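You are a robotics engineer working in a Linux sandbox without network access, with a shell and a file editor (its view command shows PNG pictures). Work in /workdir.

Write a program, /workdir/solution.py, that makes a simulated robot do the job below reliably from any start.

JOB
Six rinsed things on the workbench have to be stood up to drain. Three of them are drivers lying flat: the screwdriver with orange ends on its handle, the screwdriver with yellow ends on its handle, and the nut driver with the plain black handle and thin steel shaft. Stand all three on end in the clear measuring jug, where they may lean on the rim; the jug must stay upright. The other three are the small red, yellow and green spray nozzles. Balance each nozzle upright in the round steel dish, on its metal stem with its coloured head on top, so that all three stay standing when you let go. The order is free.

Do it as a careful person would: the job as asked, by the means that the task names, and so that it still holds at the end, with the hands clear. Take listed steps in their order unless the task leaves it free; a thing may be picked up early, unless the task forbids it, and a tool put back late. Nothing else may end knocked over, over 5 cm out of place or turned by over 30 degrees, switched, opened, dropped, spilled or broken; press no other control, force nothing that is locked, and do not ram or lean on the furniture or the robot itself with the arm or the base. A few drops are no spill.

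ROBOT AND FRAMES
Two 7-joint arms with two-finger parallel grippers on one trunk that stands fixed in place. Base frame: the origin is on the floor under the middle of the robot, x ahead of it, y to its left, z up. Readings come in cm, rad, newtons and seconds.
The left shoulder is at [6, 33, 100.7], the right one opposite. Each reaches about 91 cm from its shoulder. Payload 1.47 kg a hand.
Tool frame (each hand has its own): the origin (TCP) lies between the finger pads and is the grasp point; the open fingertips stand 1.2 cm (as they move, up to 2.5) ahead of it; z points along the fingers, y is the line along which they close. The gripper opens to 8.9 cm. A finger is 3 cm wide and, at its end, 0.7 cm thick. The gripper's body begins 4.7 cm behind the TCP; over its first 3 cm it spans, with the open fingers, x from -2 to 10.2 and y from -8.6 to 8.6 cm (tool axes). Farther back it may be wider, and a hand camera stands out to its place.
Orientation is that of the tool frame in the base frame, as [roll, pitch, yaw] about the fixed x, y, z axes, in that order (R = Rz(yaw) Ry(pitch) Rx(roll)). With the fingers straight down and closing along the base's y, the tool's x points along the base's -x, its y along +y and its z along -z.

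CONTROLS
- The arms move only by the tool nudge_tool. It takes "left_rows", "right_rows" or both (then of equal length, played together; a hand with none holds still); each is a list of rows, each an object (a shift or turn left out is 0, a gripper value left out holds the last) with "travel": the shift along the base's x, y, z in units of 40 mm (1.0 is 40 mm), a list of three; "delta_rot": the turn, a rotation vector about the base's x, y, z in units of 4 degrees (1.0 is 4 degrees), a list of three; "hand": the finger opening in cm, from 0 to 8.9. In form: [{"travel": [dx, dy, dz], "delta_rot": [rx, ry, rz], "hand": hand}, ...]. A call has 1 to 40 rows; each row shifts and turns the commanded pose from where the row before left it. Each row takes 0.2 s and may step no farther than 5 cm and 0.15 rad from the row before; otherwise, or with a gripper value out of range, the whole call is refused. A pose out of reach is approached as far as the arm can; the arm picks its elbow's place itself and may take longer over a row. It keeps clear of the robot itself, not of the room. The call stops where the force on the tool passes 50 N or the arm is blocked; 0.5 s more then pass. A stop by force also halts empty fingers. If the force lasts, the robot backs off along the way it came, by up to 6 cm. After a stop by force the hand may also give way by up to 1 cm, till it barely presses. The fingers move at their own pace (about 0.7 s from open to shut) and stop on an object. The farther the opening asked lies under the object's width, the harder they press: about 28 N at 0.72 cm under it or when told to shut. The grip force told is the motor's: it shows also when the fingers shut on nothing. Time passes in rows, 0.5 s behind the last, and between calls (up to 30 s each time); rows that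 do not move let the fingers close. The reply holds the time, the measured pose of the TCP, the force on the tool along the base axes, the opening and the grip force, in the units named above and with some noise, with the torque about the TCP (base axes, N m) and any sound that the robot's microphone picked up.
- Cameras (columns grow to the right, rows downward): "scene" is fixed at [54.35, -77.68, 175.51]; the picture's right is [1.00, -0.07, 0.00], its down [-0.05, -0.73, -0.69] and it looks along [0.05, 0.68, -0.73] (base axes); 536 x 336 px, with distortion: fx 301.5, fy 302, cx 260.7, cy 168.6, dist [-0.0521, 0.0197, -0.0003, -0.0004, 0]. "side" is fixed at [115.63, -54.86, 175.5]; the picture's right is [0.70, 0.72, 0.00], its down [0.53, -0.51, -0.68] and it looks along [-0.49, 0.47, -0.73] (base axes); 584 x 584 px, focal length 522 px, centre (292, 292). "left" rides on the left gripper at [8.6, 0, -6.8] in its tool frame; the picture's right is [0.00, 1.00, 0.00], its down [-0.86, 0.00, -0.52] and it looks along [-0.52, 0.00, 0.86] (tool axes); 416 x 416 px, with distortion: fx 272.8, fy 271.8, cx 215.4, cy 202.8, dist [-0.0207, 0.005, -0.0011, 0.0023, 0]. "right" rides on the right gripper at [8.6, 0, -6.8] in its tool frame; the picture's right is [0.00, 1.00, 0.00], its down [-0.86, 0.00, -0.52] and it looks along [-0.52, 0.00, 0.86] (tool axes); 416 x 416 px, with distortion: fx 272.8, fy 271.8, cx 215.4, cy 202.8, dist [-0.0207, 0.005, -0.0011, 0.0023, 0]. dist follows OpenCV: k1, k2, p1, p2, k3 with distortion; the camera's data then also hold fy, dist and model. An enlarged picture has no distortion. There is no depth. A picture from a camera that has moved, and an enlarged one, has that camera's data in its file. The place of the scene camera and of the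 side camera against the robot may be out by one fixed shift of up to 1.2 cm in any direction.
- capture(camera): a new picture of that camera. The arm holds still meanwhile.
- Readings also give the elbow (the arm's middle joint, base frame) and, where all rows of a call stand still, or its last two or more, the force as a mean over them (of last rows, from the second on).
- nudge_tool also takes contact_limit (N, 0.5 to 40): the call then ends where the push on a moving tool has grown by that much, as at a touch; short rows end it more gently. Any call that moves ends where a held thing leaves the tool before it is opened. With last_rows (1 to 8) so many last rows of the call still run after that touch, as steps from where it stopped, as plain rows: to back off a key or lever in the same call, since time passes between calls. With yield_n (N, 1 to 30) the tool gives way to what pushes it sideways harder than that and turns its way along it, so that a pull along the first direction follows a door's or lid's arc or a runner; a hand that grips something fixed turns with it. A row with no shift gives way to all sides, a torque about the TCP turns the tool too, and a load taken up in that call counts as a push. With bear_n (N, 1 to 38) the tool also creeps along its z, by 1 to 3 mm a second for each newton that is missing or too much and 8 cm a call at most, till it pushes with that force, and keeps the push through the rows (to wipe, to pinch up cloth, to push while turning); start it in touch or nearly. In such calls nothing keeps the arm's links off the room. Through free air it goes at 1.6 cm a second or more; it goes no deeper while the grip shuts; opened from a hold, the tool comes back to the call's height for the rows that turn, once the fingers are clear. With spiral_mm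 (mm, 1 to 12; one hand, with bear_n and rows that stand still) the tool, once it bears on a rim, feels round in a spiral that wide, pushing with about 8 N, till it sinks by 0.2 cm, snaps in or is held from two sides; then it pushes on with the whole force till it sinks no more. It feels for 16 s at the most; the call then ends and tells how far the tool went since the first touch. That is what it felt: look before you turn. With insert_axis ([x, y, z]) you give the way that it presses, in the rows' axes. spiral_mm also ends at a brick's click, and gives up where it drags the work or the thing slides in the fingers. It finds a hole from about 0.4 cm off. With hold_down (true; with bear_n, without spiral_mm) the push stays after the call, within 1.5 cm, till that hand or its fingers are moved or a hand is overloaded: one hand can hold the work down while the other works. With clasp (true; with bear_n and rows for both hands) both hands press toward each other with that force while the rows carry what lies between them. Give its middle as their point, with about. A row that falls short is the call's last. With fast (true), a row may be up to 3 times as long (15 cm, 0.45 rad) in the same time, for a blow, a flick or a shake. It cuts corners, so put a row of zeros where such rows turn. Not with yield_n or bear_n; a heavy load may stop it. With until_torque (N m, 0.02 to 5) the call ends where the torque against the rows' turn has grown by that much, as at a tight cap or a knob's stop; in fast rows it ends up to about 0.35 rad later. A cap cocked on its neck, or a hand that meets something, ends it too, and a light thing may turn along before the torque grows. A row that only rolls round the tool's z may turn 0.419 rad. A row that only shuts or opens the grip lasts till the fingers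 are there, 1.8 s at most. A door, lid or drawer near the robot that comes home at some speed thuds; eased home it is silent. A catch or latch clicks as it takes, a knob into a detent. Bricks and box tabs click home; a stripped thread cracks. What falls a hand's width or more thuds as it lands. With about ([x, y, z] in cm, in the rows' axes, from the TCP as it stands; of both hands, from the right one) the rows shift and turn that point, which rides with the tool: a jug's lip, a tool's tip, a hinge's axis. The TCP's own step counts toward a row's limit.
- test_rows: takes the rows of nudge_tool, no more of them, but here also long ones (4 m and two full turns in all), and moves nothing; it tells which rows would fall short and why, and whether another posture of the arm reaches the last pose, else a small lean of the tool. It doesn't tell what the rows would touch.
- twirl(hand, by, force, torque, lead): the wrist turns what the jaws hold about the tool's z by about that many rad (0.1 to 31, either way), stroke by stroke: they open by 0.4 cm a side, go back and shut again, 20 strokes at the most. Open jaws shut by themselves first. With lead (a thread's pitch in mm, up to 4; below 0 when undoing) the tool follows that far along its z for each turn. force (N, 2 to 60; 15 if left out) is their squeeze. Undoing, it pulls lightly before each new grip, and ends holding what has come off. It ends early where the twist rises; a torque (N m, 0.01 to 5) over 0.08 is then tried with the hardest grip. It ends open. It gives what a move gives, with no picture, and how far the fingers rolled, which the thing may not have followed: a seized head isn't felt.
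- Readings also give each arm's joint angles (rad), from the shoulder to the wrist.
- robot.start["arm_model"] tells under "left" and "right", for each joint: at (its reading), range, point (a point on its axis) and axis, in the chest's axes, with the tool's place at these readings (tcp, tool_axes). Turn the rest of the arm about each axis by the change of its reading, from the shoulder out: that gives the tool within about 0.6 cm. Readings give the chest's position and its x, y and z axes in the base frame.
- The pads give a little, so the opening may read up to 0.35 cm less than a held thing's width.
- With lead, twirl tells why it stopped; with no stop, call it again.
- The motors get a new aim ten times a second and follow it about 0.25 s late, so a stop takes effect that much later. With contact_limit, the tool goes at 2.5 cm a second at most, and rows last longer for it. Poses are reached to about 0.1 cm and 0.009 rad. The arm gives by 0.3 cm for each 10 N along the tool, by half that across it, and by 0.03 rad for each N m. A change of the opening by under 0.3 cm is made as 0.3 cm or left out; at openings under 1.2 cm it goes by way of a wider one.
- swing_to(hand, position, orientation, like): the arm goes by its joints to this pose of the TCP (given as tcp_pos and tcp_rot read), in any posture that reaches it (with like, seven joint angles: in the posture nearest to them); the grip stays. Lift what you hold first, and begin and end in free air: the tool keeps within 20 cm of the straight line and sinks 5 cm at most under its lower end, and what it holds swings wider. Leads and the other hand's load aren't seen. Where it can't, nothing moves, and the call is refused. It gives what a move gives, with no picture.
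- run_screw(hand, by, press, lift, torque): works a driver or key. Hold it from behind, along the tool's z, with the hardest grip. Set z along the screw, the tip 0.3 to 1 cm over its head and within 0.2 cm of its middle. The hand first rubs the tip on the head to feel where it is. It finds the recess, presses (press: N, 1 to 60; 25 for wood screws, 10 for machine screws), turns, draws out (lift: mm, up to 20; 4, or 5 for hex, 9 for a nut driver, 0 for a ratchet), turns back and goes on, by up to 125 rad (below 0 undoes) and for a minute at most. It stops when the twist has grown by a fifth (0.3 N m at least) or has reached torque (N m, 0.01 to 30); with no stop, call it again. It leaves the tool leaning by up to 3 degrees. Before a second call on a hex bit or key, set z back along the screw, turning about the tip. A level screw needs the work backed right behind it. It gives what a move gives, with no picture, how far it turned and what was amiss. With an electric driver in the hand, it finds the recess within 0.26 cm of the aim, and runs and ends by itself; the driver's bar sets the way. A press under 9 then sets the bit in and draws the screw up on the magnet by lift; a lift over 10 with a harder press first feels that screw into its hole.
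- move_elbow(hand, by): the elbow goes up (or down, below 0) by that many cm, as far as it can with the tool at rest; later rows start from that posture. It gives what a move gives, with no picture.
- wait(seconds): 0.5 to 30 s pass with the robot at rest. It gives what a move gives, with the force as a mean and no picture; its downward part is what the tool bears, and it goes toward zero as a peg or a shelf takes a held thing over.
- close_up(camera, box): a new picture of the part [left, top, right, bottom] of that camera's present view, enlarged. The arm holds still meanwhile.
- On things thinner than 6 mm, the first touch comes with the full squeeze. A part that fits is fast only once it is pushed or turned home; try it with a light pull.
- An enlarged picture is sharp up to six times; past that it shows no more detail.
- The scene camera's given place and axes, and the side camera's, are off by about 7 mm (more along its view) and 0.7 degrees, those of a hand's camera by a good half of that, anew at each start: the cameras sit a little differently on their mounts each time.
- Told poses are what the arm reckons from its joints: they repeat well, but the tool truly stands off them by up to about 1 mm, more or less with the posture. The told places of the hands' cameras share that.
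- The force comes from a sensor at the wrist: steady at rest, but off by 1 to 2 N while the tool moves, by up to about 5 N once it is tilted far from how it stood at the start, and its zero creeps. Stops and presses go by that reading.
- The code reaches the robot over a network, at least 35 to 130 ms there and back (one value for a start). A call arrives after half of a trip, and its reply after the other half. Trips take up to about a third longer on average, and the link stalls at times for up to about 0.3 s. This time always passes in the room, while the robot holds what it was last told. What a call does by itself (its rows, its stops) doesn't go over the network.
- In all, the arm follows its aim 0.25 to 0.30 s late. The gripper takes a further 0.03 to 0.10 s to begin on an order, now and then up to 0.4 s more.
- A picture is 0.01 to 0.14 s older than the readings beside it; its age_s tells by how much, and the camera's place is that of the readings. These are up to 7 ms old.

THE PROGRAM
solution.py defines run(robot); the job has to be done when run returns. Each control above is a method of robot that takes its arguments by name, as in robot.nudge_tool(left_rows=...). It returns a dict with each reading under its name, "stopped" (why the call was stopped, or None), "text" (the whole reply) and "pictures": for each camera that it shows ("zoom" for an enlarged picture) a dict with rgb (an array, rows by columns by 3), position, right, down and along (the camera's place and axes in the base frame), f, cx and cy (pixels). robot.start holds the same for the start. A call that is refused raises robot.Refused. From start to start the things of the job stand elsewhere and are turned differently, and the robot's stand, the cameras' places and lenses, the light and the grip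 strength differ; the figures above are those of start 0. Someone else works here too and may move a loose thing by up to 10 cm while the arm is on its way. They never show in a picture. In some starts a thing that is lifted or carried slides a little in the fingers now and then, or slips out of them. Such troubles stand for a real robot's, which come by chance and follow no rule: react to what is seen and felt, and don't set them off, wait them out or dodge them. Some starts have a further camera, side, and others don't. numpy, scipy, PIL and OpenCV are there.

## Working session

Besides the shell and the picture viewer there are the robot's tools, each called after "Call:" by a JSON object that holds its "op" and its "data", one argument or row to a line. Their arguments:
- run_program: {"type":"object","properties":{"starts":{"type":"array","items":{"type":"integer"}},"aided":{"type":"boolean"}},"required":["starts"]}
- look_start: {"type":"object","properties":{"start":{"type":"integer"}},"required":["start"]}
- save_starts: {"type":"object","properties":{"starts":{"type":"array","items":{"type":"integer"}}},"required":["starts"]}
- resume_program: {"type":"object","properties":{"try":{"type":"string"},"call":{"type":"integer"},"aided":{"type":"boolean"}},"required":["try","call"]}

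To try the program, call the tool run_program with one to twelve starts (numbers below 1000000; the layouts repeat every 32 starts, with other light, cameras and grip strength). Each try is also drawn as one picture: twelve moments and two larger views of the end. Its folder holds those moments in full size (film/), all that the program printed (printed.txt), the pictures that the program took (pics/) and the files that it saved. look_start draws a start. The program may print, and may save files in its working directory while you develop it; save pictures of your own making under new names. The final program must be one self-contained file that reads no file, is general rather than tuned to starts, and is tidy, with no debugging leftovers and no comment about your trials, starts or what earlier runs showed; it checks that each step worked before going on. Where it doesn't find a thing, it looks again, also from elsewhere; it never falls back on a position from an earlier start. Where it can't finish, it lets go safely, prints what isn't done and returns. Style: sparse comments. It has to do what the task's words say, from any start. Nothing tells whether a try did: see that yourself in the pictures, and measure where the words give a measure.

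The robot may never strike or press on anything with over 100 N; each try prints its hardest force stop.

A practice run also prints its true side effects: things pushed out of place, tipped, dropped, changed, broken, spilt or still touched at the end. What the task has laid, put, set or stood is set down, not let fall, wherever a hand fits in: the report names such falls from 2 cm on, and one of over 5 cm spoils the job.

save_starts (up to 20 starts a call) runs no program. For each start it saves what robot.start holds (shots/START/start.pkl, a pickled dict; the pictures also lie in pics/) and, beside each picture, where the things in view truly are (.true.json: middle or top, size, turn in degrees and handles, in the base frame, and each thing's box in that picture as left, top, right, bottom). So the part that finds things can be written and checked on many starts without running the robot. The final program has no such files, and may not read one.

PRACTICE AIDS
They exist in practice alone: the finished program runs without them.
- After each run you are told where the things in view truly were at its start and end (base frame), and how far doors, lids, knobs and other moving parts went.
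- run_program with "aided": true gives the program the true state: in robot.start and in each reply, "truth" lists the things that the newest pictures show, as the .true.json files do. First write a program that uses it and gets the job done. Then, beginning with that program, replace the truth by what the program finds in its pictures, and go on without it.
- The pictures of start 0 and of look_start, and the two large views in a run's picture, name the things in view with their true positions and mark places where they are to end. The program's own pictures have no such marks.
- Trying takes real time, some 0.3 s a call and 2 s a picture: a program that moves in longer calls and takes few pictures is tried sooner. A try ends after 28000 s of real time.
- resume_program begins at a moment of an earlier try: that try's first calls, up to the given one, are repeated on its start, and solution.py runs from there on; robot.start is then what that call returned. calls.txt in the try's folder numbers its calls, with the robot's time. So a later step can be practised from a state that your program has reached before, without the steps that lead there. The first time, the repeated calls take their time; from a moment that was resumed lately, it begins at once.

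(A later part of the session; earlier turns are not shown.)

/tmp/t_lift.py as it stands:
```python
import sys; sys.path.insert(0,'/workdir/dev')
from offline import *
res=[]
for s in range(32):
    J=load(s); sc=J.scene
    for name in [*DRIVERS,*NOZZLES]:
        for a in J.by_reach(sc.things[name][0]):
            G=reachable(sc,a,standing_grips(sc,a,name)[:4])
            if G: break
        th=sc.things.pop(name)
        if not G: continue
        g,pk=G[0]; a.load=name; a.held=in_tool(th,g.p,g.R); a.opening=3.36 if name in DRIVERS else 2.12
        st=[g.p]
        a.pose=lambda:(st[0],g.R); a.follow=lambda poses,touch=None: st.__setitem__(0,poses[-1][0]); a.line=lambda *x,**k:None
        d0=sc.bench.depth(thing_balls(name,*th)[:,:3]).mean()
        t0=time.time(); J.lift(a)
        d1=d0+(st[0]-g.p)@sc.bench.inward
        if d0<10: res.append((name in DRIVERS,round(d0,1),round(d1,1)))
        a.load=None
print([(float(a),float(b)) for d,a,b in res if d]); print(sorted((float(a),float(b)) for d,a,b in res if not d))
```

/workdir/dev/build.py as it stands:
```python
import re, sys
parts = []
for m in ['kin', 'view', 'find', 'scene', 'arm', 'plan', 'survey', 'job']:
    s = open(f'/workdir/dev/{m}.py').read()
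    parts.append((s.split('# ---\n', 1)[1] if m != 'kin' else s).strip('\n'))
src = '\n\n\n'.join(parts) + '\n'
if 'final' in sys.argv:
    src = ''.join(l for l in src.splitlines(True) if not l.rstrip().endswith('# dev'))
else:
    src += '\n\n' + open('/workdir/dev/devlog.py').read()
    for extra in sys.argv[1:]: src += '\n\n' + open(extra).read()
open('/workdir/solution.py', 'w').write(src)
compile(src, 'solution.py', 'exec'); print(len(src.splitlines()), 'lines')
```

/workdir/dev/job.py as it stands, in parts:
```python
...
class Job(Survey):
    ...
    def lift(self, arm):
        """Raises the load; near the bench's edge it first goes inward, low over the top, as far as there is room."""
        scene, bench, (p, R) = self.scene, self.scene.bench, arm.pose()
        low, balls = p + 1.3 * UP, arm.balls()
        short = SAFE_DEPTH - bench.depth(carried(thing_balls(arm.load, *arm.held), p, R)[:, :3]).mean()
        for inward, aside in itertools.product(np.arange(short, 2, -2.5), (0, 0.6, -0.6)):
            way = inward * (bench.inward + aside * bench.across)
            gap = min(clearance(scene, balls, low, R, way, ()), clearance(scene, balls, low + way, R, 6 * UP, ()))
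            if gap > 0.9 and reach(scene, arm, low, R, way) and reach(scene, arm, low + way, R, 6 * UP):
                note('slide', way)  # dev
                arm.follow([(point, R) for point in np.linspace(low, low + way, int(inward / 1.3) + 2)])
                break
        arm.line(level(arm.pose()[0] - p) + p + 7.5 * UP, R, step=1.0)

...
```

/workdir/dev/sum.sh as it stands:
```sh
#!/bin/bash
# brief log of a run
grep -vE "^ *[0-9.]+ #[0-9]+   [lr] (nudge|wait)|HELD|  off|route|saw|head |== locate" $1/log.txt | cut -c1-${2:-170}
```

```bash
cd /workdir/dev && sed -i 's/(0, 0.6, -0.6)):$/(0, 0.6, -0.6, 1.3, -1.3)):/; s/np.linspace(low, low + way, int(inward \/ 1.3) + 2)/np.linspace(low, low + way, int(np.linalg.norm(way) \/ 1.5) + 2)/' job.py && python /tmp/t_lift.py && cd .. && python dev/build.py && bash dev/sum.sh runs/018_start35 150 | sed -n '/take yellow scr/,/take orange/p' | head -60
```

```text
[(3.3, 12.0), (6.3, 12.0), (8.3, 12.0), (5.3, 5.3), (8.8, 12.0), (9.0, 12.0), (9.4, 9.4), (4.2, 7.0), (8.4, 8.4), (8.9, 8.9), (9.7, 9.7), (7.6, 7.6), (7.6, 12.0), (9.8, 12.0), (6.7, 9.5), (8.9, 8.9), (7.8, 7.8), (9.5, 12.0), (6.4, 12.0)]
[(0.7, 12.0), (1.3, 12.0), (1.4, 1.4), (1.8, 12.0), (2.1, 12.0), (2.1, 12.0), (2.3, 9.5), (2.4, 12.0), (2.4, 12.0), (2.5, 12.0), (2.5, 12.0), (2.8, 12.0), (3.1, 12.0), (3.2, 12.0), (3.3, 12.0), (3.5, 12.0), (3.6, 12.0), (3.7, 12.0), (3.7, 12.0), (3.7, 12.0), (3.9, 12.0), (4.1, 12.0), (4.6, 12.0), (5.1, 12.0), (5.1, 12.0), (5.1, 12.0), (5.2, 12.0), (5.2, 12.0), (5.3, 12.0), (5.5, 12.0), (5.8, 12.0), (6.0, 12.0), (6.2, 12.0), (6.4, 12.0), (6.7, 12.0), (7.2, 12.0), (7.4, 12.0), (7.5, 12.0), (7.7, 12.0), (7.8, 12.0), (7.9, 12.0), (8.1, 12.0), (8.6, 12.0), (8.6, 12.0), (9.4, 12.0), (9.8, 12.0)]
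1662 lines
 353.3 #142 == take yellow screwdriver [62.32 29.86 89.13] [ 0.29 -0.   -0.96] q [-0.74  0.17  0.84  1.99 -0.21  0.76 -2.94]
 355.5 #145 shift [-0.58  0.17 -0.  ] 0.86 0.6247624
 363.1 #148    TRUE flat screwdriver [70.  29.8 87.6] 0.0 6
 364.2 #149 expect [-6.63 -0.    3.59] [-0.96 -0.    0.29]
 365.3 #151 jug [74.    3.29 23.57] 0.32920828 0.32915184
 368.3 #152 == carry yellow screwdriver 1.13 [ 0.95  0.29 -0.11] [ 0.89  0.32 -0.13  1.33 -1.45  1.06  1.54]
 373.8 #153    TRUE flat screwdriver [68.1 31.6 86.8] 28.0 168
 373.8 #153 TROUBLE yellow screwdriver it slipped out of the fingers
 376.6 #154    TRUE flat screwdriver [68.3 31.3 86.8] 33.0 157
 387.9 #159 stands orange screwdriver [73.8   6.8  96.94] 0.8806246 True
 387.9 #159 stands yellow screwdriver [73.71  6.89 97.43] 0.304355 False
 387.9 #159 stands nut driver [77.51  0.97 98.19] 0.97 True
 405.9 #165 == take yellow screwdriver [61.83 26.97 89.13] [ 0.25  0.15 -0.96] q [ 0.2   0.15 -0.03  1.92 -0.25  0.86 -2.27]
 408.1 #168 shift [-0.5 -0.1 -0. ] 1.1 0.6090477
 415.7 #171    TRUE flat screwdriver [68.4 31.2 86.8] 33.0 158
 416.8 #172 expect [-6.69  0.    3.62] [-0.96  0.    0.29]
 417.9 #174 jug [ 73.66   2.98 258.46] 0.26942474 0.33493856
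 421.1 #175 == carry yellow screwdriver 1.11 [ 0.95  0.29 -0.11] [ 0.89  0.32 -0.13  1.33 -1.45  1.06  1.54]
 440.9 #185 held [-6.88  0.    3.88] [-0.94  0.    0.35] was [-0.96  0.    0.29] 0.7690276
 440.9 #185 jug [73.89  3.35 22.87] 0.3322059 0.33078668
 466.7 #191 touch True [ 0.04 -0.06 -0.06]
 467.8 #193 jug [ 73.08   3.43 192.46] 0.22602655 0.17520832
 469.3 #194    TRUE flat screwdriver [71.3  1.3 96.9] 18.0 74
 471.8 #196    TRUE flat screwdriver [71.1  1.6 96.9] 25.0 73
 493.2 #208 nozzle red nozzle 2.38 [-0. -0. -1.]
 493.2 #208 == take red nozzle [ 81.15 -13.5   89.38] [ 0.62  0.16 -0.77] q [ 0.25  0.66 -0.    1.4  -0.    0.38  0.  ]
 502.7 #213 shift [-0.02 -0.02  0.  ]
 510.1 #216    TRUE spray nozzle [ 81.9 -13.3  87.6] -66.0 1
 511.2 #217 expect [-0.65  0.    1.85] [-0.64 -0.    0.77]
 513.6 #218 == carry red nozzle 1.86 [ 0.57 -0.29 -0.77] [ 0.27  0.2  -0.14  2.01 -0.84  0.48  1.28]
 518.3 #221 dish [ 63.93 -30.04] 0.27726206 0.35514352
 530.1 #225 touch True [ 0.02 -0.06  0.01]
 531.2 #226    TRUE spray nozzle [ 68.3 -28.7  88.9] -106.0 0
 541.4 #232 == inspect dish
 547.6 #238 nozzle red nozzle 2.48 [-0. -0. -1.]
 552.9 #244 nozzle yellow nozzle 2.54 [-0. -0. -1.]
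 552.9 #244 == take yellow nozzle [ 64.78 -44.86  89.38] [ 0.37 -0.07 -0.93] q [-0.2   0.18  0.    1.94 -0.    0.64  0.  ]
 558.0 #248 shift [-0.01 -0.06  0.  ]
 560.7 #249    TRUE spray nozzle [ 68.6 -53.   86.9] 10.0 73
 567.7 #253 TROUBLE yellow nozzle the grip missed
 575.2 #258 == inspect dish
 581.1 #264 nozzle red nozzle 2.58 [-0. -0. -1.]
 588.5 #270 stem 116.13 37.83
 588.5 #270 nozzle yellow nozzle 1.18 [-0.42  0.86 -0.29]
 588.5 #270 == turn yellow nozzle
 588.5 #270 turn plan [ 65.88 -50.85  88.99] [ 0.04 -0.13 -0.99]
 588.5 #270 == take yellow nozzle [ 68.75 -53.52  88.99] [ 0.07 -0.12 -0.99] q [-0.27  0.6  -0.02  1.24 -0.09  1.21 -2.37]
 600.7 #274 shift [ 0.02 -0.17  0.  ]
 607.9 #277    TRUE spray nozzle [ 68.5 -53.   86.9] 14.0 74
 609.0 #278 expect [0.99 0.   1.97] [0.99 0.   0.16]
 625.9 #284 touch True [ 0.16 -0.01 -0.06]
 627.0 #285    TRUE spray nozzle [ 65.9 -50.1  86.9] -3.0 73
 640.7 #294 stem 105.0 37.0
 640.7 #294 nozzle yellow nozzle 1.2 [-0.25  0.92 -0.29]
 640.7 #294 == take yellow nozzle [ 66.03 -51.09  89.19] [-0.11  0.39 -0.91] q [-0.48  0.94  0.15  0.64  0.22  1.81  0.96]
 651.0 #298 shift [-0.01  0.04  0.  ]
 659.3 #301    TRUE spray nozzle [ 65.7 -50.2  86.9] -3.0 73
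 660.4 #302 expect [-0.06 -0.    2.72] [-0.75 -0.    0.66]
 663.0 #303 == carry yellow nozzle 3.68 [ 0.15  0.74 -0.66] [-0.3   0.35  0.1   1.77  0.9   1.21 -1.99]
 672.8 #306 dish [ 65.56 -29.27] 0.3270328 0.3265533
```

Call:
{"op": "run_program", "data": {
  "starts": [106,107,108,109,110,111,112,113,114,115,116,117],
  "aided": true
}}

```text
start 106: the program ran to its end; ended at 599 s after 285 calls; force stops 0; side effects: none; picture: runs/019_start106/film.png
truly, at the start (base frame, cm): cross screwdriver middle [70.0, 24.0, 87.5], turned 0.0 degrees; measuring jug middle [71.0, 10.5, 93.2], turned -90.0 degrees; flat screwdriver middle [69.1, 36.3, 87.5], turned -155.0 degrees; nut driver middle [70.4, 50.2, 87.5], turned 3.0 degrees; spray nozzle middle [70.9, -22.8, 87.5], turned 0.0 degrees; steel parts dish middle [76.1, -9.4, 88.1], turned -29.0 degrees; spray nozzle middle [63.3, -45.3, 87.5], turned 119.0 degrees; spray nozzle middle [64.0, -36.9, 87.5], turned 79.0 degrees
truly, at the end (base frame, cm): cross screwdriver middle [73.7, 11.0, 96.5], turned 170.0 degrees; measuring jug middle [71.0, 10.5, 93.2], turned -90.0 degrees; flat screwdriver middle [68.3, 9.6, 96.9], turned 60.0 degrees; nut driver middle [69.6, 16.1, 97.6], turned -81.0 degrees; spray nozzle middle [77.5, -11.6, 88.9], turned -6.0 degrees; steel parts dish middle [76.1, -9.4, 88.1], turned -29.0 degrees; spray nozzle middle [73.2, -9.5, 88.9], turned 136.0 degrees; spray nozzle middle [77.3, -6.8, 88.9], turned 147.0 degrees
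truly, parts that move: on button slides from 0 (shut) to 4 (open) mm: -0 at the start, -0 to -0 on the way, -0 at the end; wheel turns from 0 (shut) to 360 (open) degrees: -0 at the start, -0 to -0 on the way, -0 at the end; coupler sleeve slides from 0 (shut) to 5 (open) mm: -0 at the start, -0 to -0 on the way, -0 at the end; warning tag turns from 0 (shut) to 80 (open) degrees: -0 at the start, -0 to -0 on the way, -0 at the end; pressure knob turns from 0 (shut) to 330 (open) degrees: 0 at the start, 0 to 0 on the way, 0 at the end; torque setting grip turns from 0 (shut) to 300 (open) degrees: 0 at the start, 0 to 0 on the way, 0 at the end; off button slides from 0 (shut) to 4 (open) mm: -0 at the start, -0 to -0 on the way, -0 at the end; pliers handle turns from 0 (shut) to 24 (open) degrees: 16 at the start, 16 to 16 on the way, 16 at the end
All six things stand.

start 107: the program ran to its end; ended at 855 s after 396 calls; force stops 0; side effects: none; picture: runs/019_start107/film.png
truly, at the start (base frame, cm): cross screwdriver middle [75.0, 29.0, 87.5], turned 0.0 degrees; measuring jug middle [78.1, 12.0, 93.2], turned 85.0 degrees; flat screwdriver middle [75.0, 35.0, 87.5], turned 0.0 degrees; nut driver middle [77.6, 48.8, 87.5], turned 3.0 degrees; spray nozzle middle [84.6, -38.1, 87.5], turned -174.0 degrees; steel parts dish middle [77.6, -22.8, 88.1], turned 93.0 degrees; spray nozzle middle [65.3, -27.8, 87.5], turned -38.0 degrees; spray nozzle middle [74.2, -43.4, 87.5], turned -143.0 degrees
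truly, at the end (base frame, cm): cross screwdriver middle [75.4, 8.2, 96.4], turned 55.0 degrees; measuring jug middle [78.1, 12.0, 93.2], turned 85.0 degrees; flat screwdriver middle [81.6, 9.2, 96.9], turned 169.0 degrees; nut driver middle [76.8, 14.4, 97.7], turned -83.0 degrees; spray nozzle middle [79.2, -24.8, 88.9], turned -160.0 degrees; steel parts dish middle [77.6, -22.8, 88.1], turned 93.0 degrees; spray nozzle middle [78.5, -20.1, 88.9], turned 24.0 degrees; spray nozzle middle [74.7, -23.1, 88.9], turned -126.0 degrees
truly, parts that move: on button slides from 0 (shut) to 4 (open) mm: -0 at the start, -0 to -0 on the way, -0 at the end; off button slides from 0 (shut) to 4 (open) mm: -0 at the start, -0 to -0 on the way, -0 at the end; wheel turns from 0 (shut) to 360 (open) degrees: -0 at the start, -0 to -0 on the way, -0 at the end; warning tag turns from 0 (shut) to 80 (open) degrees: -0 at the start, -0 to -0 on the way, -0 at the end; coupler sleeve slides from 0 (shut) to 5 (open) mm: -0 at the start, -0 to -0 on the way, -0 at the end; pressure knob turns from 0 (shut) to 330 (open) degrees: 0 at the start, 0 to 0 on the way, 0 at the end; torque setting grip turns from 0 (shut) to 300 (open) degrees: 0 at the start, 0 to 0 on the way, 0 at the end; motor fan turns from 0 (shut) to 360 (open) degrees: 0 at the start, 0 to 0 on the way, 0 at the end
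yellow screwdriver: the grip missed
yellow screwdriver: the jug was not where it had been
orange screwdriver: it slipped out of the fingers
All six things stand.

start 108: the program ran to its end; ended at 781 s after 366 calls; force stops 0; side effects: none; picture: runs/019_start108/film.png
truly, at the start (base frame, cm): cross screwdriver middle [62.1, 16.4, 87.5], turned 88.0 degrees; measuring jug middle [78.3, 4.9, 93.2], turned 179.0 degrees; flat screwdriver middle [68.3, 32.7, 87.5], turned 180.0 degrees; nut driver middle [69.1, 42.0, 87.5], turned 2.0 degrees; spray nozzle middle [60.8, -47.7, 87.5], turned 28.0 degrees; steel parts dish middle [69.2, -15.4, 88.1], turned 92.0 degrees; spray nozzle middle [71.5, -29.4, 87.5], turned 131.0 degrees; spray nozzle middle [73.9, -42.0, 87.5], turned 126.0 degrees
truly, at the end (base frame, cm): cross screwdriver middle [80.6, 1.7, 96.5], turned 124.0 degrees; measuring jug middle [78.3, 4.9, 93.2], turned 179.0 degrees; flat screwdriver middle [79.9, 8.4, 97.0], turned -119.0 degrees; nut driver middle [76.4, 5.5, 97.7], turned -8.0 degrees; spray nozzle middle [69.6, -12.8, 88.9], turned 119.0 degrees; steel parts dish middle [69.2, -15.4, 88.1], turned 92.0 degrees; spray nozzle middle [71.0, -17.5, 88.9], turned 84.0 degrees; spray nozzle middle [66.2, -16.0, 88.9], turned 149.0 degrees
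truly, parts that move: on button slides from 0 (shut) to 4 (open) mm: -0 at the start, -0 to -0 on the way, -0 at the end; off button slides from 0 (shut) to 4 (open) mm: -0 at the start, -0 to -0 on the way, -0 at the end; wheel turns from 0 (shut) to 360 (open) degrees: -0 at the start, -0 to -0 on the way, -0 at the end; warning tag turns from 0 (shut) to 80 (open) degrees: -0 at the start, -0 to -0 on the way, -0 at the end; coupler sleeve slides from 0 (shut) to 5 (open) mm: -0 at the start, -0 to -0 on the way, -0 at the end; pressure knob turns from 0 (shut) to 330 (open) degrees: 0 at the start, 0 to 0 on the way, 0 at the end; torque setting grip turns from 0 (shut) to 300 (open) degrees: 0 at the start, 0 to 0 on the way, 0 at the end; motor fan turns from 0 (shut) to 360 (open) degrees: 0 at the start, 0 to 0 on the way, 0 at the end
orange screwdriver: the jug was not where it had been
nut driver: the fingers met something on the way down
nut driver: the robot refused: it found no way there; nothing moved
All six things stand.

start 109: the program ran to its end; ended at 982 s after 496 calls; force stops 0; side effects: nozzle green tipped; nozzle green on the floor; picture: runs/019_start109/film.png
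truly, at the start (base frame, cm): cross screwdriver middle [72.0, 24.9, 87.5], turned -17.0 degrees; measuring jug middle [73.6, 4.1, 93.2], turned -9.0 degrees; flat screwdriver middle [72.2, 46.3, 87.5], turned -6.0 degrees; nut driver middle [72.0, 36.8, 87.5], turned -10.0 degrees; spray nozzle middle [65.4, -35.0, 87.5], turned 10.0 degrees; steel parts dish middle [74.9, -14.7, 88.1], turned 176.0 degrees; spray nozzle middle [80.5, -49.5, 87.5], turned 87.0 degrees; spray nozzle middle [72.4, -58.0, 87.5], turned 7.0 degrees
truly, at the end (base frame, cm): cross screwdriver middle [75.2, 5.8, 96.6], turned -178.0 degrees; measuring jug middle [73.7, 4.0, 93.2], turned -9.0 degrees; flat screwdriver middle [70.7, 1.2, 96.9], turned 82.0 degrees; nut driver middle [71.5, 6.1, 96.6], turned -42.0 degrees; spray nozzle middle [74.1, -17.6, 88.9], turned -30.0 degrees; steel parts dish middle [74.9, -14.7, 88.1], turned 176.0 degrees; spray nozzle middle [75.4, -11.9, 88.9], turned 175.0 degrees; spray nozzle middle [54.0, -23.9, 0.9], turned -108.0 degrees
truly, parts that move: on button slides from 0 (shut) to 4 (open) mm: -0 at the start, -0 to -0 on the way, -0 at the end; off button slides from 0 (shut) to 4 (open) mm: -0 at the start, -0 to -0 on the way, -0 at the end; wheel turns from 0 (shut) to 360 (open) degrees: -0 at the start, -0 to -0 on the way, -0 at the end; warning tag turns from 0 (shut) to 80 (open) degrees: -0 at the start, -0 to -0 on the way, -0 at the end; coupler sleeve slides from 0 (shut) to 5 (open) mm: -0 at the start, -0 to -0 on the way, -0 at the end; torque setting grip turns from 0 (shut) to 300 (open) degrees: 0 at the start, 0 to 0 on the way, 0 at the end; pressure knob turns from 0 (shut) to 330 (open) degrees: 0 at the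 start, 0 to 0 on the way, 0 at the end; test button slides from 0 (shut) to 3 (open) mm: -0 at the start, -0 to -0 on the way, -0 at the end
nut driver: the fingers met something on the way down
red nozzle: it slipped out of the fingers
red nozzle: it slipped out of the fingers
red nozzle: it slipped out of the fingers
green nozzle: it slipped out of the fingers
green nozzle: the green nozzle was not found
green nozzle: the green nozzle was not found
Not done: green nozzle

start 110: the program ran to its end; ended at 578 s after 283 calls; force stops 0; side effects: none; picture: runs/019_start110/film.png
truly, at the start (base frame, cm): cross screwdriver middle [65.0, 24.0, 87.5], turned 0.0 degrees; measuring jug middle [64.2, 7.8, 93.2], turned 176.0 degrees; flat screwdriver middle [65.0, 30.0, 87.5], turned 0.0 degrees; nut driver middle [66.7, 50.3, 87.5], turned 165.0 degrees; spray nozzle middle [58.1, -28.6, 87.5], turned -70.0 degrees; steel parts dish middle [69.2, -13.5, 88.1], turned 29.0 degrees; spray nozzle middle [55.4, -45.0, 87.5], turned 73.0 degrees; spray nozzle middle [58.2, -50.0, 87.5], turned -119.0 degrees
truly, at the end (base frame, cm): cross screwdriver middle [68.3, 6.5, 96.4], turned 153.0 degrees; measuring jug middle [64.2, 7.8, 93.2], turned 176.0 degrees; flat screwdriver middle [64.7, 11.2, 96.9], turned -91.0 degrees; nut driver middle [62.4, 6.1, 97.8], turned 33.0 degrees; spray nozzle middle [69.4, -10.9, 88.9], turned 3.0 degrees; steel parts dish middle [69.2, -13.5, 88.1], turned 29.0 degrees; spray nozzle middle [71.0, -15.6, 88.9], turned 44.0 degrees; spray nozzle middle [66.5, -14.9, 88.9], turned -84.0 degrees; coupler sleeve middle [86.8, 31.8, 120.9], slid to -0.0 (shut 0.0, open 0.5)
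truly, parts that move: coupler sleeve slides from 0 (shut) to 5 (open) mm: -0 at the start, -0 to -0 on the way, -0 at the end; on button slides from 0 (shut) to 4 (open) mm: -0 at the start, -0 to -0 on the way, -0 at the end; off button slides from 0 (shut) to 4 (open) mm: -0 at the start, -0 to -0 on the way, -0 at the end; wheel turns from 0 (shut) to 360 (open) degrees: -0 at the start, -0 to -0 on the way, -0 at the end; warning tag turns from 0 (shut) to 80 (open) degrees: -0 at the start, -0 to -0 on the way, -0 at the end; pressure knob turns from 0 (shut) to 330 (open) degrees: 0 at the start, 0 to 0 on the way, 0 at the end; torque setting grip turns from 0 (shut) to 300 (open) degrees: 0 at the start, 0 to 0 on the way, 0 at the end; motor fan turns from 0 (shut) to 360 (open) degrees: 0 at the start, 0 to 0 on the way, 0 at the end
All six things stand.

start 111: the program ran to its end; ended at 644 s after 305 calls; force stops 0; side effects: none; picture: runs/019_start111/film.png
truly, at the start (base frame, cm): cross screwdriver middle [65.0, 29.0, 87.5], turned 0.0 degrees; measuring jug middle [66.5, 11.5, 93.2], turned -123.0 degrees; flat screwdriver middle [65.0, 35.0, 87.5], turned 0.0 degrees; nut driver middle [63.2, 48.7, 87.5], turned -150.0 degrees; spray nozzle middle [74.0, -12.7, 87.5], turned -55.0 degrees; steel parts dish middle [58.6, -9.3, 88.1], turned -172.0 degrees; spray nozzle middle [54.8, -37.8, 87.5], turned 158.0 degrees; spray nozzle middle [61.6, -48.8, 87.5], turned 54.0 degrees
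truly, at the end (base frame, cm): cross screwdriver middle [70.6, 11.5, 96.3], turned 170.0 degrees; measuring jug middle [66.5, 11.5, 93.2], turned -123.0 degrees; flat screwdriver middle [64.6, 10.1, 96.9], turned 44.0 degrees; nut driver middle [66.2, 16.5, 97.7], turned -90.0 degrees; spray nozzle middle [56.6, -7.6, 88.9], turned -108.0 degrees; steel parts dish middle [58.6, -9.3, 88.1], turned -172.0 degrees; spray nozzle middle [58.5, -12.1, 88.9], turned -113.0 degrees; spray nozzle middle [61.4, -8.1, 88.9], turned 94.0 degrees; coupler sleeve middle [86.8, 36.8, 120.9], slid to -0.0 (shut 0.0, open 0.5)
truly, parts that move: coupler sleeve slides from 0 (shut) to 5 (open) mm: -0 at the start, -0 to -0 on the way, -0 at the end; on button slides from 0 (shut) to 4 (open) mm: -0 at the start, -0 to -0 on the way, -0 at the end; off button slides from 0 (shut) to 4 (open) mm: -0 at the start, -0 to -0 on the way, -0 at the end; wheel turns from 0 (shut) to 360 (open) degrees: -0 at the start, -0 to -0 on the way, -0 at the end; warning tag turns from 0 (shut) to 80 (open) degrees: -0 at the start, -0 to -0 on the way, -0 at the end; motor fan turns from 0 (shut) to 360 (open) degrees: 0 at the start, 0 to 0 on the way, 0 at the end; pressure knob turns from 0 (shut) to 330 (open) degrees: 0 at the start, 0 to 0 on the way, 0 at the end; torque setting grip turns from 0 (shut) to 300 (open) degrees: 0 at the start, 0 to 0 on the way, 0 at the end
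orange screwdriver: the grip missed
All six things stand.

start 112: the program ran to its end; ended at 649 s after 309 calls; force stops 0; side effects: none; picture: runs/019_start112/film.png
truly, at the start (base frame, cm): cross screwdriver middle [70.0, 24.0, 87.5], turned 0.0 degrees; measuring jug middle [66.9, 9.3, 93.2], turned 7.0 degrees; flat screwdriver middle [70.0, 30.0, 87.5], turned 0.0 degrees; nut driver middle [69.2, 44.5, 87.5], turned 178.0 degrees; spray nozzle middle [63.1, -41.8, 87.5], turned -29.0 degrees; steel parts dish middle [75.8, -9.8, 88.1], turned -118.0 degrees; spray nozzle middle [77.2, -43.4, 87.5], turned 21.0 degrees; spray nozzle middle [65.5, -23.3, 87.5], turned -25.0 degrees
truly, at the end (base frame, cm): cross screwdriver middle [68.0, 8.1, 96.5], turned 154.0 degrees; measuring jug middle [66.8, 9.3, 93.2], turned 6.0 degrees; flat screwdriver middle [64.7, 12.8, 96.8], turned -82.0 degrees; nut driver middle [62.1, 6.8, 97.7], turned 44.0 degrees; spray nozzle middle [76.6, -6.1, 88.9], turned 123.0 degrees; steel parts dish middle [75.8, -9.8, 88.1], turned -118.0 degrees; spray nozzle middle [77.8, -11.5, 88.9], turned 3.0 degrees; spray nozzle middle [73.1, -10.6, 88.9], turned -15.0 degrees
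truly, parts that move: on button slides from 0 (shut) to 4 (open) mm: -0 at the start, -0 to -0 on the way, -0 at the end; off button slides from 0 (shut) to 4 (open) mm: -0 at the start, -0 to -0 on the way, -0 at the end; wheel turns from 0 (shut) to 360 (open) degrees: -0 at the start, -0 to -0 on the way, -0 at the end; coupler sleeve slides from 0 (shut) to 5 (open) mm: -0 at the start, -0 to -0 on the way, -0 at the end; warning tag turns from 0 (shut) to 80 (open) degrees: -0 at the start, -0 to -0 on the way, -0 at the end; pressure knob turns from 0 (shut) to 330 (open) degrees: 0 at the start, 0 to 0 on the way, 0 at the end; torque setting grip turns from 0 (shut) to 300 (open) degrees: 0 at the start, 0 to 0 on the way, 0 at the end; motor fan turns from 0 (shut) to 360 (open) degrees: 0 at the start, 0 to 0 on the way, 0 at the end
red nozzle: the grip missed
All six things stand.

start 113: the program ran to its end; ended at 574 s after 285 calls; force stops 0; side effects: none; picture: runs/019_start113/film.png
truly, at the start (base frame, cm): cross screwdriver middle [70.0, 24.0, 87.5], turned 0.0 degrees; measuring jug middle [67.6, 8.4, 93.2], turned 6.0 degrees; flat screwdriver middle [70.0, 30.0, 87.5], turned 0.0 degrees; nut driver middle [66.9, 46.7, 87.5], turned 150.0 degrees; spray nozzle middle [78.2, -39.6, 87.5], turned -73.0 degrees; steel parts dish middle [66.8, -10.3, 88.1], turned 95.0 degrees; spray nozzle middle [64.4, -49.0, 87.5], turned 139.0 degrees; spray nozzle middle [80.5, -18.3, 87.5], turned -18.0 degrees
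truly, at the end (base frame, cm): cross screwdriver middle [68.9, 7.0, 96.6], turned 153.0 degrees; measuring jug middle [67.5, 8.3, 93.2], turned 6.0 degrees; flat screwdriver middle [63.0, 5.8, 96.9], turned 41.0 degrees; nut driver middle [65.3, 11.9, 97.7], turned -92.0 degrees; spray nozzle middle [67.0, -7.4, 88.9], turned 13.0 degrees; steel parts dish middle [66.8, -10.3, 88.1], turned 95.0 degrees; spray nozzle middle [68.9, -12.1, 88.9], turned 115.0 degrees; spray nozzle middle [64.3, -12.1, 88.9], turned -28.0 degrees
truly, parts that move: on button slides from 0 (shut) to 4 (open) mm: -0 at the start, -0 to -0 on the way, -0 at the end; wheel turns from 0 (shut) to 360 (open) degrees: -0 at the start, -0 to -0 on the way, -0 at the end; warning tag turns from 0 (shut) to 80 (open) degrees: -0 at the start, -0 to -0 on the way, -0 at the end; coupler sleeve slides from 0 (shut) to 5 (open) mm: -0 at the start, -0 to -0 on the way, -0 at the end; pressure knob turns from 0 (shut) to 330 (open) degrees: 0 at the start, 0 to 0 on the way, 0 at the end; torque setting grip turns from 0 (shut) to 300 (open) degrees: 0 at the start, 0 to 0 on the way, 0 at the end; off button slides from 0 (shut) to 4 (open) mm: -0 at the start, -0 to -0 on the way, -0 at the end; motor fan turns from 0 (shut) to 360 (open) degrees: 0 at the start, 0 to 0 on the way, 0 at the end
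All six things stand.

start 114: the program ran to its end; ended at 619 s after 302 calls; force stops 0; side effects: none; picture: runs/019_start114/film.png
truly, at the start (base frame, cm): cross screwdriver middle [70.0, 24.0, 87.5], turned 0.0 degrees; measuring jug middle [76.9, 8.1, 93.2], turned -12.0 degrees; flat screwdriver middle [70.0, 30.0, 87.5], turned 0.0 degrees; nut driver middle [64.6, 46.2, 87.5], turned -47.0 degrees; spray nozzle middle [70.7, -38.5, 87.5], turned -170.0 degrees; steel parts dish middle [70.2, -26.4, 88.1], turned 178.0 degrees; spray nozzle middle [59.4, -28.2, 87.5], turned 99.0 degrees; spray nozzle middle [81.5, -54.9, 87.5], turned -100.0 degrees
truly, at the end (base frame, cm): cross screwdriver middle [74.8, 11.9, 96.5], turned -128.0 degrees; measuring jug middle [76.9, 8.1, 93.2], turned -12.0 degrees; flat screwdriver middle [72.4, 6.3, 96.8], turned 50.0 degrees; nut driver middle [78.9, 7.7, 97.8], turned 163.0 degrees; spray nozzle middle [71.4, -24.2, 88.9], turned -120.0 degrees; steel parts dish middle [70.2, -26.4, 88.1], turned 178.0 degrees; spray nozzle middle [71.8, -28.6, 88.9], turned 40.0 degrees; spray nozzle middle [67.5, -26.7, 88.9], turned -38.0 degrees
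truly, parts that move: on button slides from 0 (shut) to 4 (open) mm: -0 at the start, -0 to -0 on the way, -0 at the end; off button slides from 0 (shut) to 4 (open) mm: -0 at the start, -0 to -0 on the way, -0 at the end; wheel turns from 0 (shut) to 360 (open) degrees: -0 at the start, -0 to -0 on the way, -0 at the end; coupler sleeve slides from 0 (shut) to 5 (open) mm: -0 at the start, -0 to -0 on the way, -0 at the end; warning tag turns from 0 (shut) to 80 (open) degrees: -0 at the start, -0 to -0 on the way, -0 at the end; torque setting grip turns from 0 (shut) to 300 (open) degrees: 0 at the start, 0 to 0 on the way, 0 at the end; pliers handle turns from 0 (shut) to 24 (open) degrees: 16 at the start, 16 to 16 on the way, 16 at the end; pressure knob turns from 0 (shut) to 330 (open) degrees: 0 at the start, 0 to 0 on the way, 0 at the end
All six things stand.

start 115: the program ran to its end; ended at 661 s after 311 calls; force stops 0; side effects: none; picture: runs/019_start115/film.png
truly, at the start (base frame, cm): cross screwdriver middle [65.0, 24.0, 87.5], turned 0.0 degrees; measuring jug middle [61.9, 7.9, 93.2], turned -65.0 degrees; flat screwdriver middle [65.0, 30.0, 87.5], turned 0.0 degrees; nut driver middle [65.0, 36.0, 87.5], turned 0.0 degrees; spray nozzle middle [75.6, -14.6, 87.5], turned 2.0 degrees; steel parts dish middle [59.2, -13.5, 88.1], turned -164.0 degrees; spray nozzle middle [56.3, -31.5, 87.5], turned -138.0 degrees; spray nozzle middle [63.5, -31.7, 87.5], turned -143.0 degrees
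truly, at the end (base frame, cm): cross screwdriver middle [58.3, 7.1, 96.3], turned 45.0 degrees; measuring jug middle [61.9, 7.9, 93.2], turned -65.0 degrees; flat screwdriver middle [64.3, 8.2, 97.0], turned 153.0 degrees; nut driver middle [61.2, 13.3, 97.6], turned -93.0 degrees; spray nozzle middle [58.8, -16.4, 88.9], turned 47.0 degrees; steel parts dish middle [59.2, -13.5, 88.1], turned -164.0 degrees; spray nozzle middle [57.0, -11.7, 88.9], turned -179.0 degrees; spray nozzle middle [61.8, -12.6, 88.9], turned -124.0 degrees; coupler sleeve middle [86.8, 31.8, 120.9], slid to -0.0 (shut 0.0, open 0.5)
truly, parts that move: coupler sleeve slides from 0 (shut) to 5 (open) mm: -0 at the start, -0 to -0 on the way, -0 at the end; on button slides from 0 (shut) to 4 (open) mm: -0 at the start, -0 to -0 on the way, -0 at the end; wheel turns from 0 (shut) to 360 (open) degrees: -0 at the start, -0 to -0 on the way, -0 at the end; warning tag turns from 0 (shut) to 80 (open) degrees: -0 at the start, -0 to -0 on the way, -0 at the end; motor fan turns from 0 (shut) to 360 (open) degrees: 0 at the start, 0 to 0 on the way, 0 at the end; pressure knob turns from 0 (shut) to 330 (open) degrees: 0 at the start, 0 to 0 on the way, 0 at the end; torque setting grip turns from 0 (shut) to 300 (open) degrees: 0 at the start, 0 to 0 on the way, 0 at the end; test button slides from 0 (shut) to 3 (open) mm: -0 at the start, -0 to -0 on the way, -0 at the end
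nut driver: the fingers met something on the way down
All six things stand.

start 116: the program ran to its end; ended at 689 s after 336 calls; force stops 0; side effects: none; picture: runs/019_start116/film.png
truly, at the start (base frame, cm): cross screwdriver middle [70.0, 24.0, 87.5], turned 0.0 degrees; measuring jug middle [71.0, 10.5, 93.2], turned -90.0 degrees; flat screwdriver middle [66.0, 43.1, 87.5], turned -11.0 degrees; nut driver middle [70.0, 36.0, 87.5], turned 0.0 degrees; spray nozzle middle [68.0, -43.6, 87.5], turned 74.0 degrees; steel parts dish middle [70.9, -9.1, 88.1], turned 11.0 degrees; spray nozzle middle [74.9, -45.2, 87.5], turned -24.0 degrees; spray nozzle middle [63.1, -58.4, 87.5], turned -67.0 degrees
truly, at the end (base frame, cm): cross screwdriver middle [68.6, 9.6, 96.3], turned 61.0 degrees; measuring jug middle [71.0, 10.5, 93.2], turned -90.0 degrees; flat screwdriver middle [73.9, 10.8, 97.0], turned 157.0 degrees; nut driver middle [70.3, 16.4, 97.5], turned -86.0 degrees; spray nozzle middle [70.1, -12.5, 88.9], turned -99.0 degrees; steel parts dish middle [70.9, -9.1, 88.1], turned 11.0 degrees; spray nozzle middle [68.7, -7.3, 88.9], turned -39.0 degrees; spray nozzle middle [73.4, -8.1, 88.9], turned -25.0 degrees
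truly, parts that move: on button slides from 0 (shut) to 4 (open) mm: -0 at the start, -0 to -0 on the way, -0 at the end; off button slides from 0 (shut) to 4 (open) mm: -0 at the start, -0 to -0 on the way, -0 at the end; wheel turns from 0 (shut) to 360 (open) degrees: -0 at the start, -0 to -0 on the way, -0 at the end; warning tag turns from 0 (shut) to 80 (open) degrees: -0 at the start, -0 to -0 on the way, -0 at the end; coupler sleeve slides from 0 (shut) to 5 (open) mm: -0 at the start, -0 to -0 on the way, -0 at the end; pressure knob turns from 0 (shut) to 330 (open) degrees: 0 at the start, 0 to 0 on the way, 0 at the end; torque setting grip turns from 0 (shut) to 300 (open) degrees: 0 at the start, 0 to 0 on the way, 0 at the end; motor fan turns from 0 (shut) to 360 (open) degrees: 0 at the start, 0 to 0 on the way, 0 at the end
red nozzle: it slipped out of the fingers
red nozzle: it slipped out of the fingers
All six things stand.

start 117: the program ran to its end; ended at 1527 s after 789 calls; force stops 0; side effects: nozzle green tipped; spray nozzle was let fall 2 cm into its place; picture: runs/019_start117/film.png
truly, at the start (base frame, cm): cross screwdriver middle [65.0, 19.0, 87.5], turned 0.0 degrees; measuring jug middle [62.8, 1.4, 93.2], turned -14.0 degrees; flat screwdriver middle [63.0, 27.7, 87.5], turned 7.0 degrees; nut driver middle [61.0, 42.6, 87.5], turned -146.0 degrees; spray nozzle middle [55.5, -20.6, 87.5], turned 72.0 degrees; steel parts dish middle [69.7, -17.0, 88.1], turned 94.0 degrees; spray nozzle middle [70.3, -28.2, 87.5], turned 117.0 degrees; spray nozzle middle [77.1, -28.2, 87.5], turned -96.0 degrees
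truly, at the end (base frame, cm): cross screwdriver middle [64.4, 0.1, 96.4], turned 134.0 degrees; measuring jug middle [62.8, 1.4, 93.2], turned -11.0 degrees; flat screwdriver middle [58.0, 0.3, 97.0], turned 42.0 degrees; nut driver middle [61.3, 5.6, 97.7], turned -90.0 degrees; spray nozzle middle [70.3, -14.4, 88.9], turned 132.0 degrees; steel parts dish middle [69.7, -17.0, 88.1], turned 94.0 degrees; spray nozzle middle [71.4, -19.2, 88.9], turned -2.0 degrees; spray nozzle middle [63.1, -30.7, 86.9], turned -81.0 degrees; coupler sleeve middle [86.8, 26.8, 120.9], slid to -0.0 (shut 0.0, open 0.5)
truly, parts that move: coupler sleeve slides from 0 (shut) to 5 (open) mm: -0 at the start, -0 to -0 on the way, -0 at the end; on button slides from 0 (shut) to 4 (open) mm: -0 at the start, -0 to -0 on the way, -0 at the end; off button slides from 0 (shut) to 4 (open) mm: -0 at the start, -0 to -0 on the way, -0 at the end; wheel turns from 0 (shut) to 360 (open) degrees: -0 at the start, -0 to -0 on the way, -0 at the end; warning tag turns from 0 (shut) to 80 (open) degrees: -0 at the start, -0 to -0 on the way, -0 at the end; pressure knob turns from 0 (shut) to 330 (open) degrees: 0 at the start, 0 to 0 on the way, 0 at the end; torque setting grip turns from 0 (shut) to 300 (open) degrees: 0 at the start, 0 to 0 on the way, 0 at the end; pliers handle turns from 0 (shut) to 24 (open) degrees: 16 at the start, 16 to 16 on the way, 16 at the end
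orange screwdriver: the grip missed
orange screwdriver: it slipped out of the fingers
green nozzle: it slipped out of the fingers
green nozzle: it slipped out of the fingers
green nozzle: there is no way to take it
green nozzle: there is no way to take it
green nozzle: there is no way to take it
green nozzle: it slipped out of the fingers
Not done: green nozzle
```

```bash
cd /workdir; cat > dev/sl.sh <<'E'
#!/bin/bash
# story of slips
for f in "$@"; do echo "$f"; grep -E "== take|== turn|expect|HELD|slide|TROUBLE|left the tool|TRUE|touch| nozzle [a-z]* nozzle| w [0-9.]* g 2" $f/log.txt | awk '/== take/{on=1} on' | grep -v " wait " | sed -E 's/ q \[.*//; s/ F \[.*stopped/ STOP/; s/ F \[.*//; s/ \(.* hand.*//; s/ +/ /g; s/ nozzle//g' | cut -c1-110; done
E
bash dev/sl.sh runs/019_start109 | sed -n '/take red/,$p' | grep -v "nozzle 2\.\| red 2\.\| yellow 2\." | head -150
```

```text
 444.4 #193 == take red [ 64.93 -35.02 89.43] [ 0.37 -0.01 -0.93]
 457.5 #200 r nudge [ 65.13 -35.08 89.43] w 2.13 g 28.0
 457.5 #200 TRUE spray [ 65.4 -35.1 87.6] 10.0 2
 458.6 #201 expect [-0.5 -0. 1.77] [-0.38 -0. 0.93]
 458.6 #201 slide [ 9.31 -0.02 0. ]
 460.8 #202 r nudge [ 74.43 -35.1 90.72] w 2.13 g 27.4
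 460.8 #202 HELD spray [-0.48 -0. 1.88] tilt 2
 462.8 #203 r nudge [ 74.39 -35.08 96.92] w 2.13 g 28.0
 462.8 #203 HELD spray [-0.4 0.01 1.8 ] tilt 2
 464.6 #204 r nudge [ 74.44 -35.03 103.04] w 2.13 g 28.1
 464.6 #204 HELD spray [-0.49 -0.04 1.89] tilt 1
 467.5 #205 r nudge [ 75.9 -21.64 97.38] w 0.0 g 22.9 STOP in row 11
 467.5 #205 TRUE spray [ 75.2 -25.3 86.9] 69.0 73
 467.5 #205 TROUBLE red it slipped out of the fingers
 470.3 #206 r nudge [ 75.87 -21.69 105.36] w 0.0 g 22.5
 472.4 #207 r nudge [ 69.05 -14.69 115.04] w 0.0 g 22.5
 481.5 #216 red 1.1 [ 0.85 0.43 -0.29]
 481.5 #216 == take red [ 74.04 -25.89 89.27] [ 0.42 0.21 -0.88]
 500.3 #223 r nudge [ 74.26 -25.91 89.26] w 2.13 g 28.2
 500.3 #223 TRUE spray [ 75.3 -25.4 86.9] 69.0 73
 501.4 #224 expect [-0.02 0. 2.65] [-0.71 -0. 0.7 ]
 503.6 #225 r nudge [ 74.25 -25.88 96.74] w 2.13 g 27.9
 503.6 #225 HELD spray [ 0.07 -0.05 2.61] tilt 73
 507.5 #226 r nudge [ 71.55 -30.02 93.16] w 0.0 g 22.7 STOP in row 15
 507.5 #226 TRUE spray [ 75.3 -33.1 86.9] -58.0 73
 507.5 #226 TROUBLE red it slipped out of the fingers
 510.3 #227 r nudge [ 71.55 -30.03 101.23] w 0.0 g 22.2
 510.3 #227 TRUE spray [ 75.2 -33. 86.9] -52.0 73
 514.2 #228 r nudge [ 69.06 -14.73 115.05] w 0.0 g 23.1
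 523.2 #237 red 1.04 [ 0.57 0.76 -0.29]
 523.2 #237 == take red [ 74.34 -34.01 89.27] [ 0.28 0.38 -0.88]
 546.0 #244 r nudge [ 74.54 -33.97 89.23] w 2.13 g 28.1
 547.1 #245 TRUE spray [ 75.2 -33.1 86.9] -52.0 73
 547.1 #245 expect [0.01 0. 2.61] [-0.71 0. 0.71]
 549.3 #246 r nudge [ 74.53 -33.97 96.82] w 2.13 g 28.0
 549.3 #246 HELD spray [ 0.12 -0.01 2.56] tilt 73
 554.4 #247 r nudge [ 72.57 -35.17 95.65] w 0.0 g 20.2 STOP in row 21
 554.4 #247 TRUE spray [ 73.6 -38.4 86.9] -38.0 73
 554.4 #247 TROUBLE red it slipped out of the fingers
 557.3 #248 r nudge [ 72.5 -35.22 103.69] w 0.0 g 20.4
 560.5 #249 r nudge [ 68.99 -14.57 115.1 ] w 0.0 g 20.6
 571.2 #258 == take yellow [ 80.03 -49.46 89.43] [ 0.37 -0.08 -0.93]
 585.0 #265 r nudge [ 80.09 -49.48 89.48] w 2.16 g 27.7
 585.0 #265 TRUE spray [ 80.5 -49.6 87.6] 87.0 1
 586.1 #266 expect [-0.37 0. 1.87] [-0.38 0. 0.93]
 588.3 #267 r nudge [ 80.07 -49.53 96.9 ] w 2.16 g 27.9
 588.3 #267 HELD spray [-0.31 -0.02 1.92] tilt 1
 590.8 #268 r nudge [ 74.63 -62.52 99.06] w 2.16 g 28.1
 590.8 #268 HELD spray [-0.33 -0.01 1.87] tilt 1
 596.2 #269 r nudge [ 75.39 -12.3 96.82] w 2.16 g 27.9
 596.2 #269 HELD spray [-0.34 0. 1.93] tilt 1
 597.3 #270 HELD spray [-0.3 -0.01 1.94] tilt 1
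 597.3 #271 HELD spray [-0.3 -0.01 1.94] tilt 1
 600.9 #272 r nudge [ 75.31 -12.28 92.04] w 2.16 g 28.8
 600.9 #272 HELD spray [-0.37 -0.01 1.94] tilt 1
 602.0 #273 HELD spray [-0.33 -0.03 1.88] tilt 1
 607.9 #274 r nudge [ 75.39 -12.32 90.86] w 2.16 g 28.2 STOP in row 27
 607.9 #274 HELD spray [-0.29 0. 1.89] tilt 1
 609.0 #275 HELD spray [-0.3 0.01 1.88] tilt 1
 609.0 #275 touch True [0.06 0. 0.03]
 610.0 #276 TRUE spray [ 75.4 -11.9 88.9] 175.0 0
 632.6 #294 green 2.3 [-0. -0. -1.]
 632.6 #294 == take green [ 71.94 -57.89 89.43] [ 0.35 -0.13 -0.93]
 646.2 #301 r nudge [ 72.06 -57.97 89.58] w 2.19 g 28.0
 646.2 #301 TRUE spray [ 72.4 -58.1 87.6] 7.0 2
 647.3 #302 expect [-0.44 0. 1.95] [-0.37 -0. 0.93]
 647.3 #302 slide [ 2.25 -0. 0. ]
 648.5 #303 r nudge [ 74.29 -57.97 90.82] w 2.19 g 27.7
 648.5 #303 HELD spray [-0.44 -0. 2. ] tilt 2
 650.5 #304 r nudge [ 74.17 -58. 97.12] w 2.19 g 27.9
 650.5 #304 HELD spray [-0.43 -0.03 2. ] tilt 2
 655.0 #305 r nudge [ 74.78 -29.45 108.85] w 2.19 g 28.7
 655.0 #305 HELD spray [-0.47 0.03 2.02] tilt 2
 656.5 #306 r nudge [ 75.71 -24.54 101.97] w 0.0 g 20.2 STOP in row 5
 656.5 #306 TRUE spray [ 60.3 -17.4 84.7] -101.0 103
 656.5 #306 TROUBLE green it slipped out of the fingers
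 658.7 #307 r nudge [ 75.66 -24.63 107.3 ] w 0.0 g 20.8
 658.7 #307 TRUE spray [ 54. -23.9 0.9] -108.0 74
 661.5 #308 r nudge [ 68.96 -14.79 115.1 ] w 0.0 g 20.5
 750.3 #367 TROUBLE green the green was not found
 772.3 #383 red 1.09 [-0.16 0.94 -0.29]
 772.3 #383 == turn red
 772.3 #383 == take red [ 73.54 -39.04 89.04] [ 0.04 -0.13 -0.99]
 790.4 #390 r nudge [ 73.65 -39.38 89. ] w 2.24 g 28.0
 790.4 #390 TRUE spray [ 73.5 -38.4 86.9] -39.0 73
 791.5 #391 expect [0.92 0. 1.97] [0.99 0. 0.15]
 793.7 #392 r nudge [ 73.65 -39.42 96.5 ] w 2.24 g 28.0
 793.7 #392 HELD spray [1.31 0.12 1.93] tilt 73
 795.5 #393 r nudge [ 72.67 -38.56 96.05] w 2.24 g 27.8
 795.5 #393 HELD spray [1.35 0.15 1.88] tilt 73
 799.5 #394 r nudge [ 72.68 -38.59 90.26] w 2.19 g 27.8
 799.5 #394 HELD spray [1.28 0.11 1.9 ] tilt 73
 800.6 #395 HELD spray [1.28 0.11 1.91] tilt 73
 807.4 #396 r nudge [ 72.66 -38.59 88.98] w 2.19 g 28.2 STOP in row 31
 807.4 #396 HELD spray [1.27 0.06 1.93] tilt 73
 808.4 #397 HELD spray [1.27 0.07 1.93] tilt 73
 808.4 #397 touch True [-0.01 0.03 -0.06]
 809.5 #398 TRUE spray [ 72.8 -37.6 86.9] -58.0 73
 821.5 #407 red 1.14 [ 0.19 0.94 -0.29]
 821.5 #407 == take red [ 72.53 -38.67 89.25] [ 0.08 0.4 -0.91]
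 838.5 #414 r nudge [ 72.65 -38.62 89.21] w 2.13 g 28.2
 839.6 #415 expect [-0.04 0. 2.52] [-0.76 0. 0.65]
 841.8 #416 r nudge [ 72.7 -38.62 96.72] w 2.13 g 27.7
 841.8 #416 HELD spray [ 0.02 -0. 2.63] tilt 73
 847.6 #417 r nudge [ 72.59 -16.03 96.74] w 2.13 g 27.9
 847.6 #417 HELD spray [ 0. -0.02 2.8 ] tilt 3
 848.7 #418 HELD spray [ 0.01 -0.02 2.76] tilt 3
 848.7 #419 HELD spray [ 0.01 -0.02 2.76] tilt 3
 852.5 #420 r nudge [ 72.62 -16.02 91.94] w 2.13 g 28.2
 852.5 #420 HELD spray [-0.01 -0.01 2.79] tilt 3
 853.6 #421 HELD spray [-0. -0.01 2.78] tilt 3
 859.2 #422 r nudge [ 72.6 -16.04 90.8 ] w 2.13 g 27.6 STOP in row 25
 859.2 #422 HELD spray [ 0.02 -0.03 2.76] tilt 3
 860.3 #423 HELD spray [ 0.02 -0.03 2.76] tilt 3
 860.3 #423 touch True [-0.04 -0.01 0.09]
 861.3 #424 TRUE spray [ 74.1 -17.6 88.9] -30.0 0
 947.2 #480 TROUBLE green the green was not found
```

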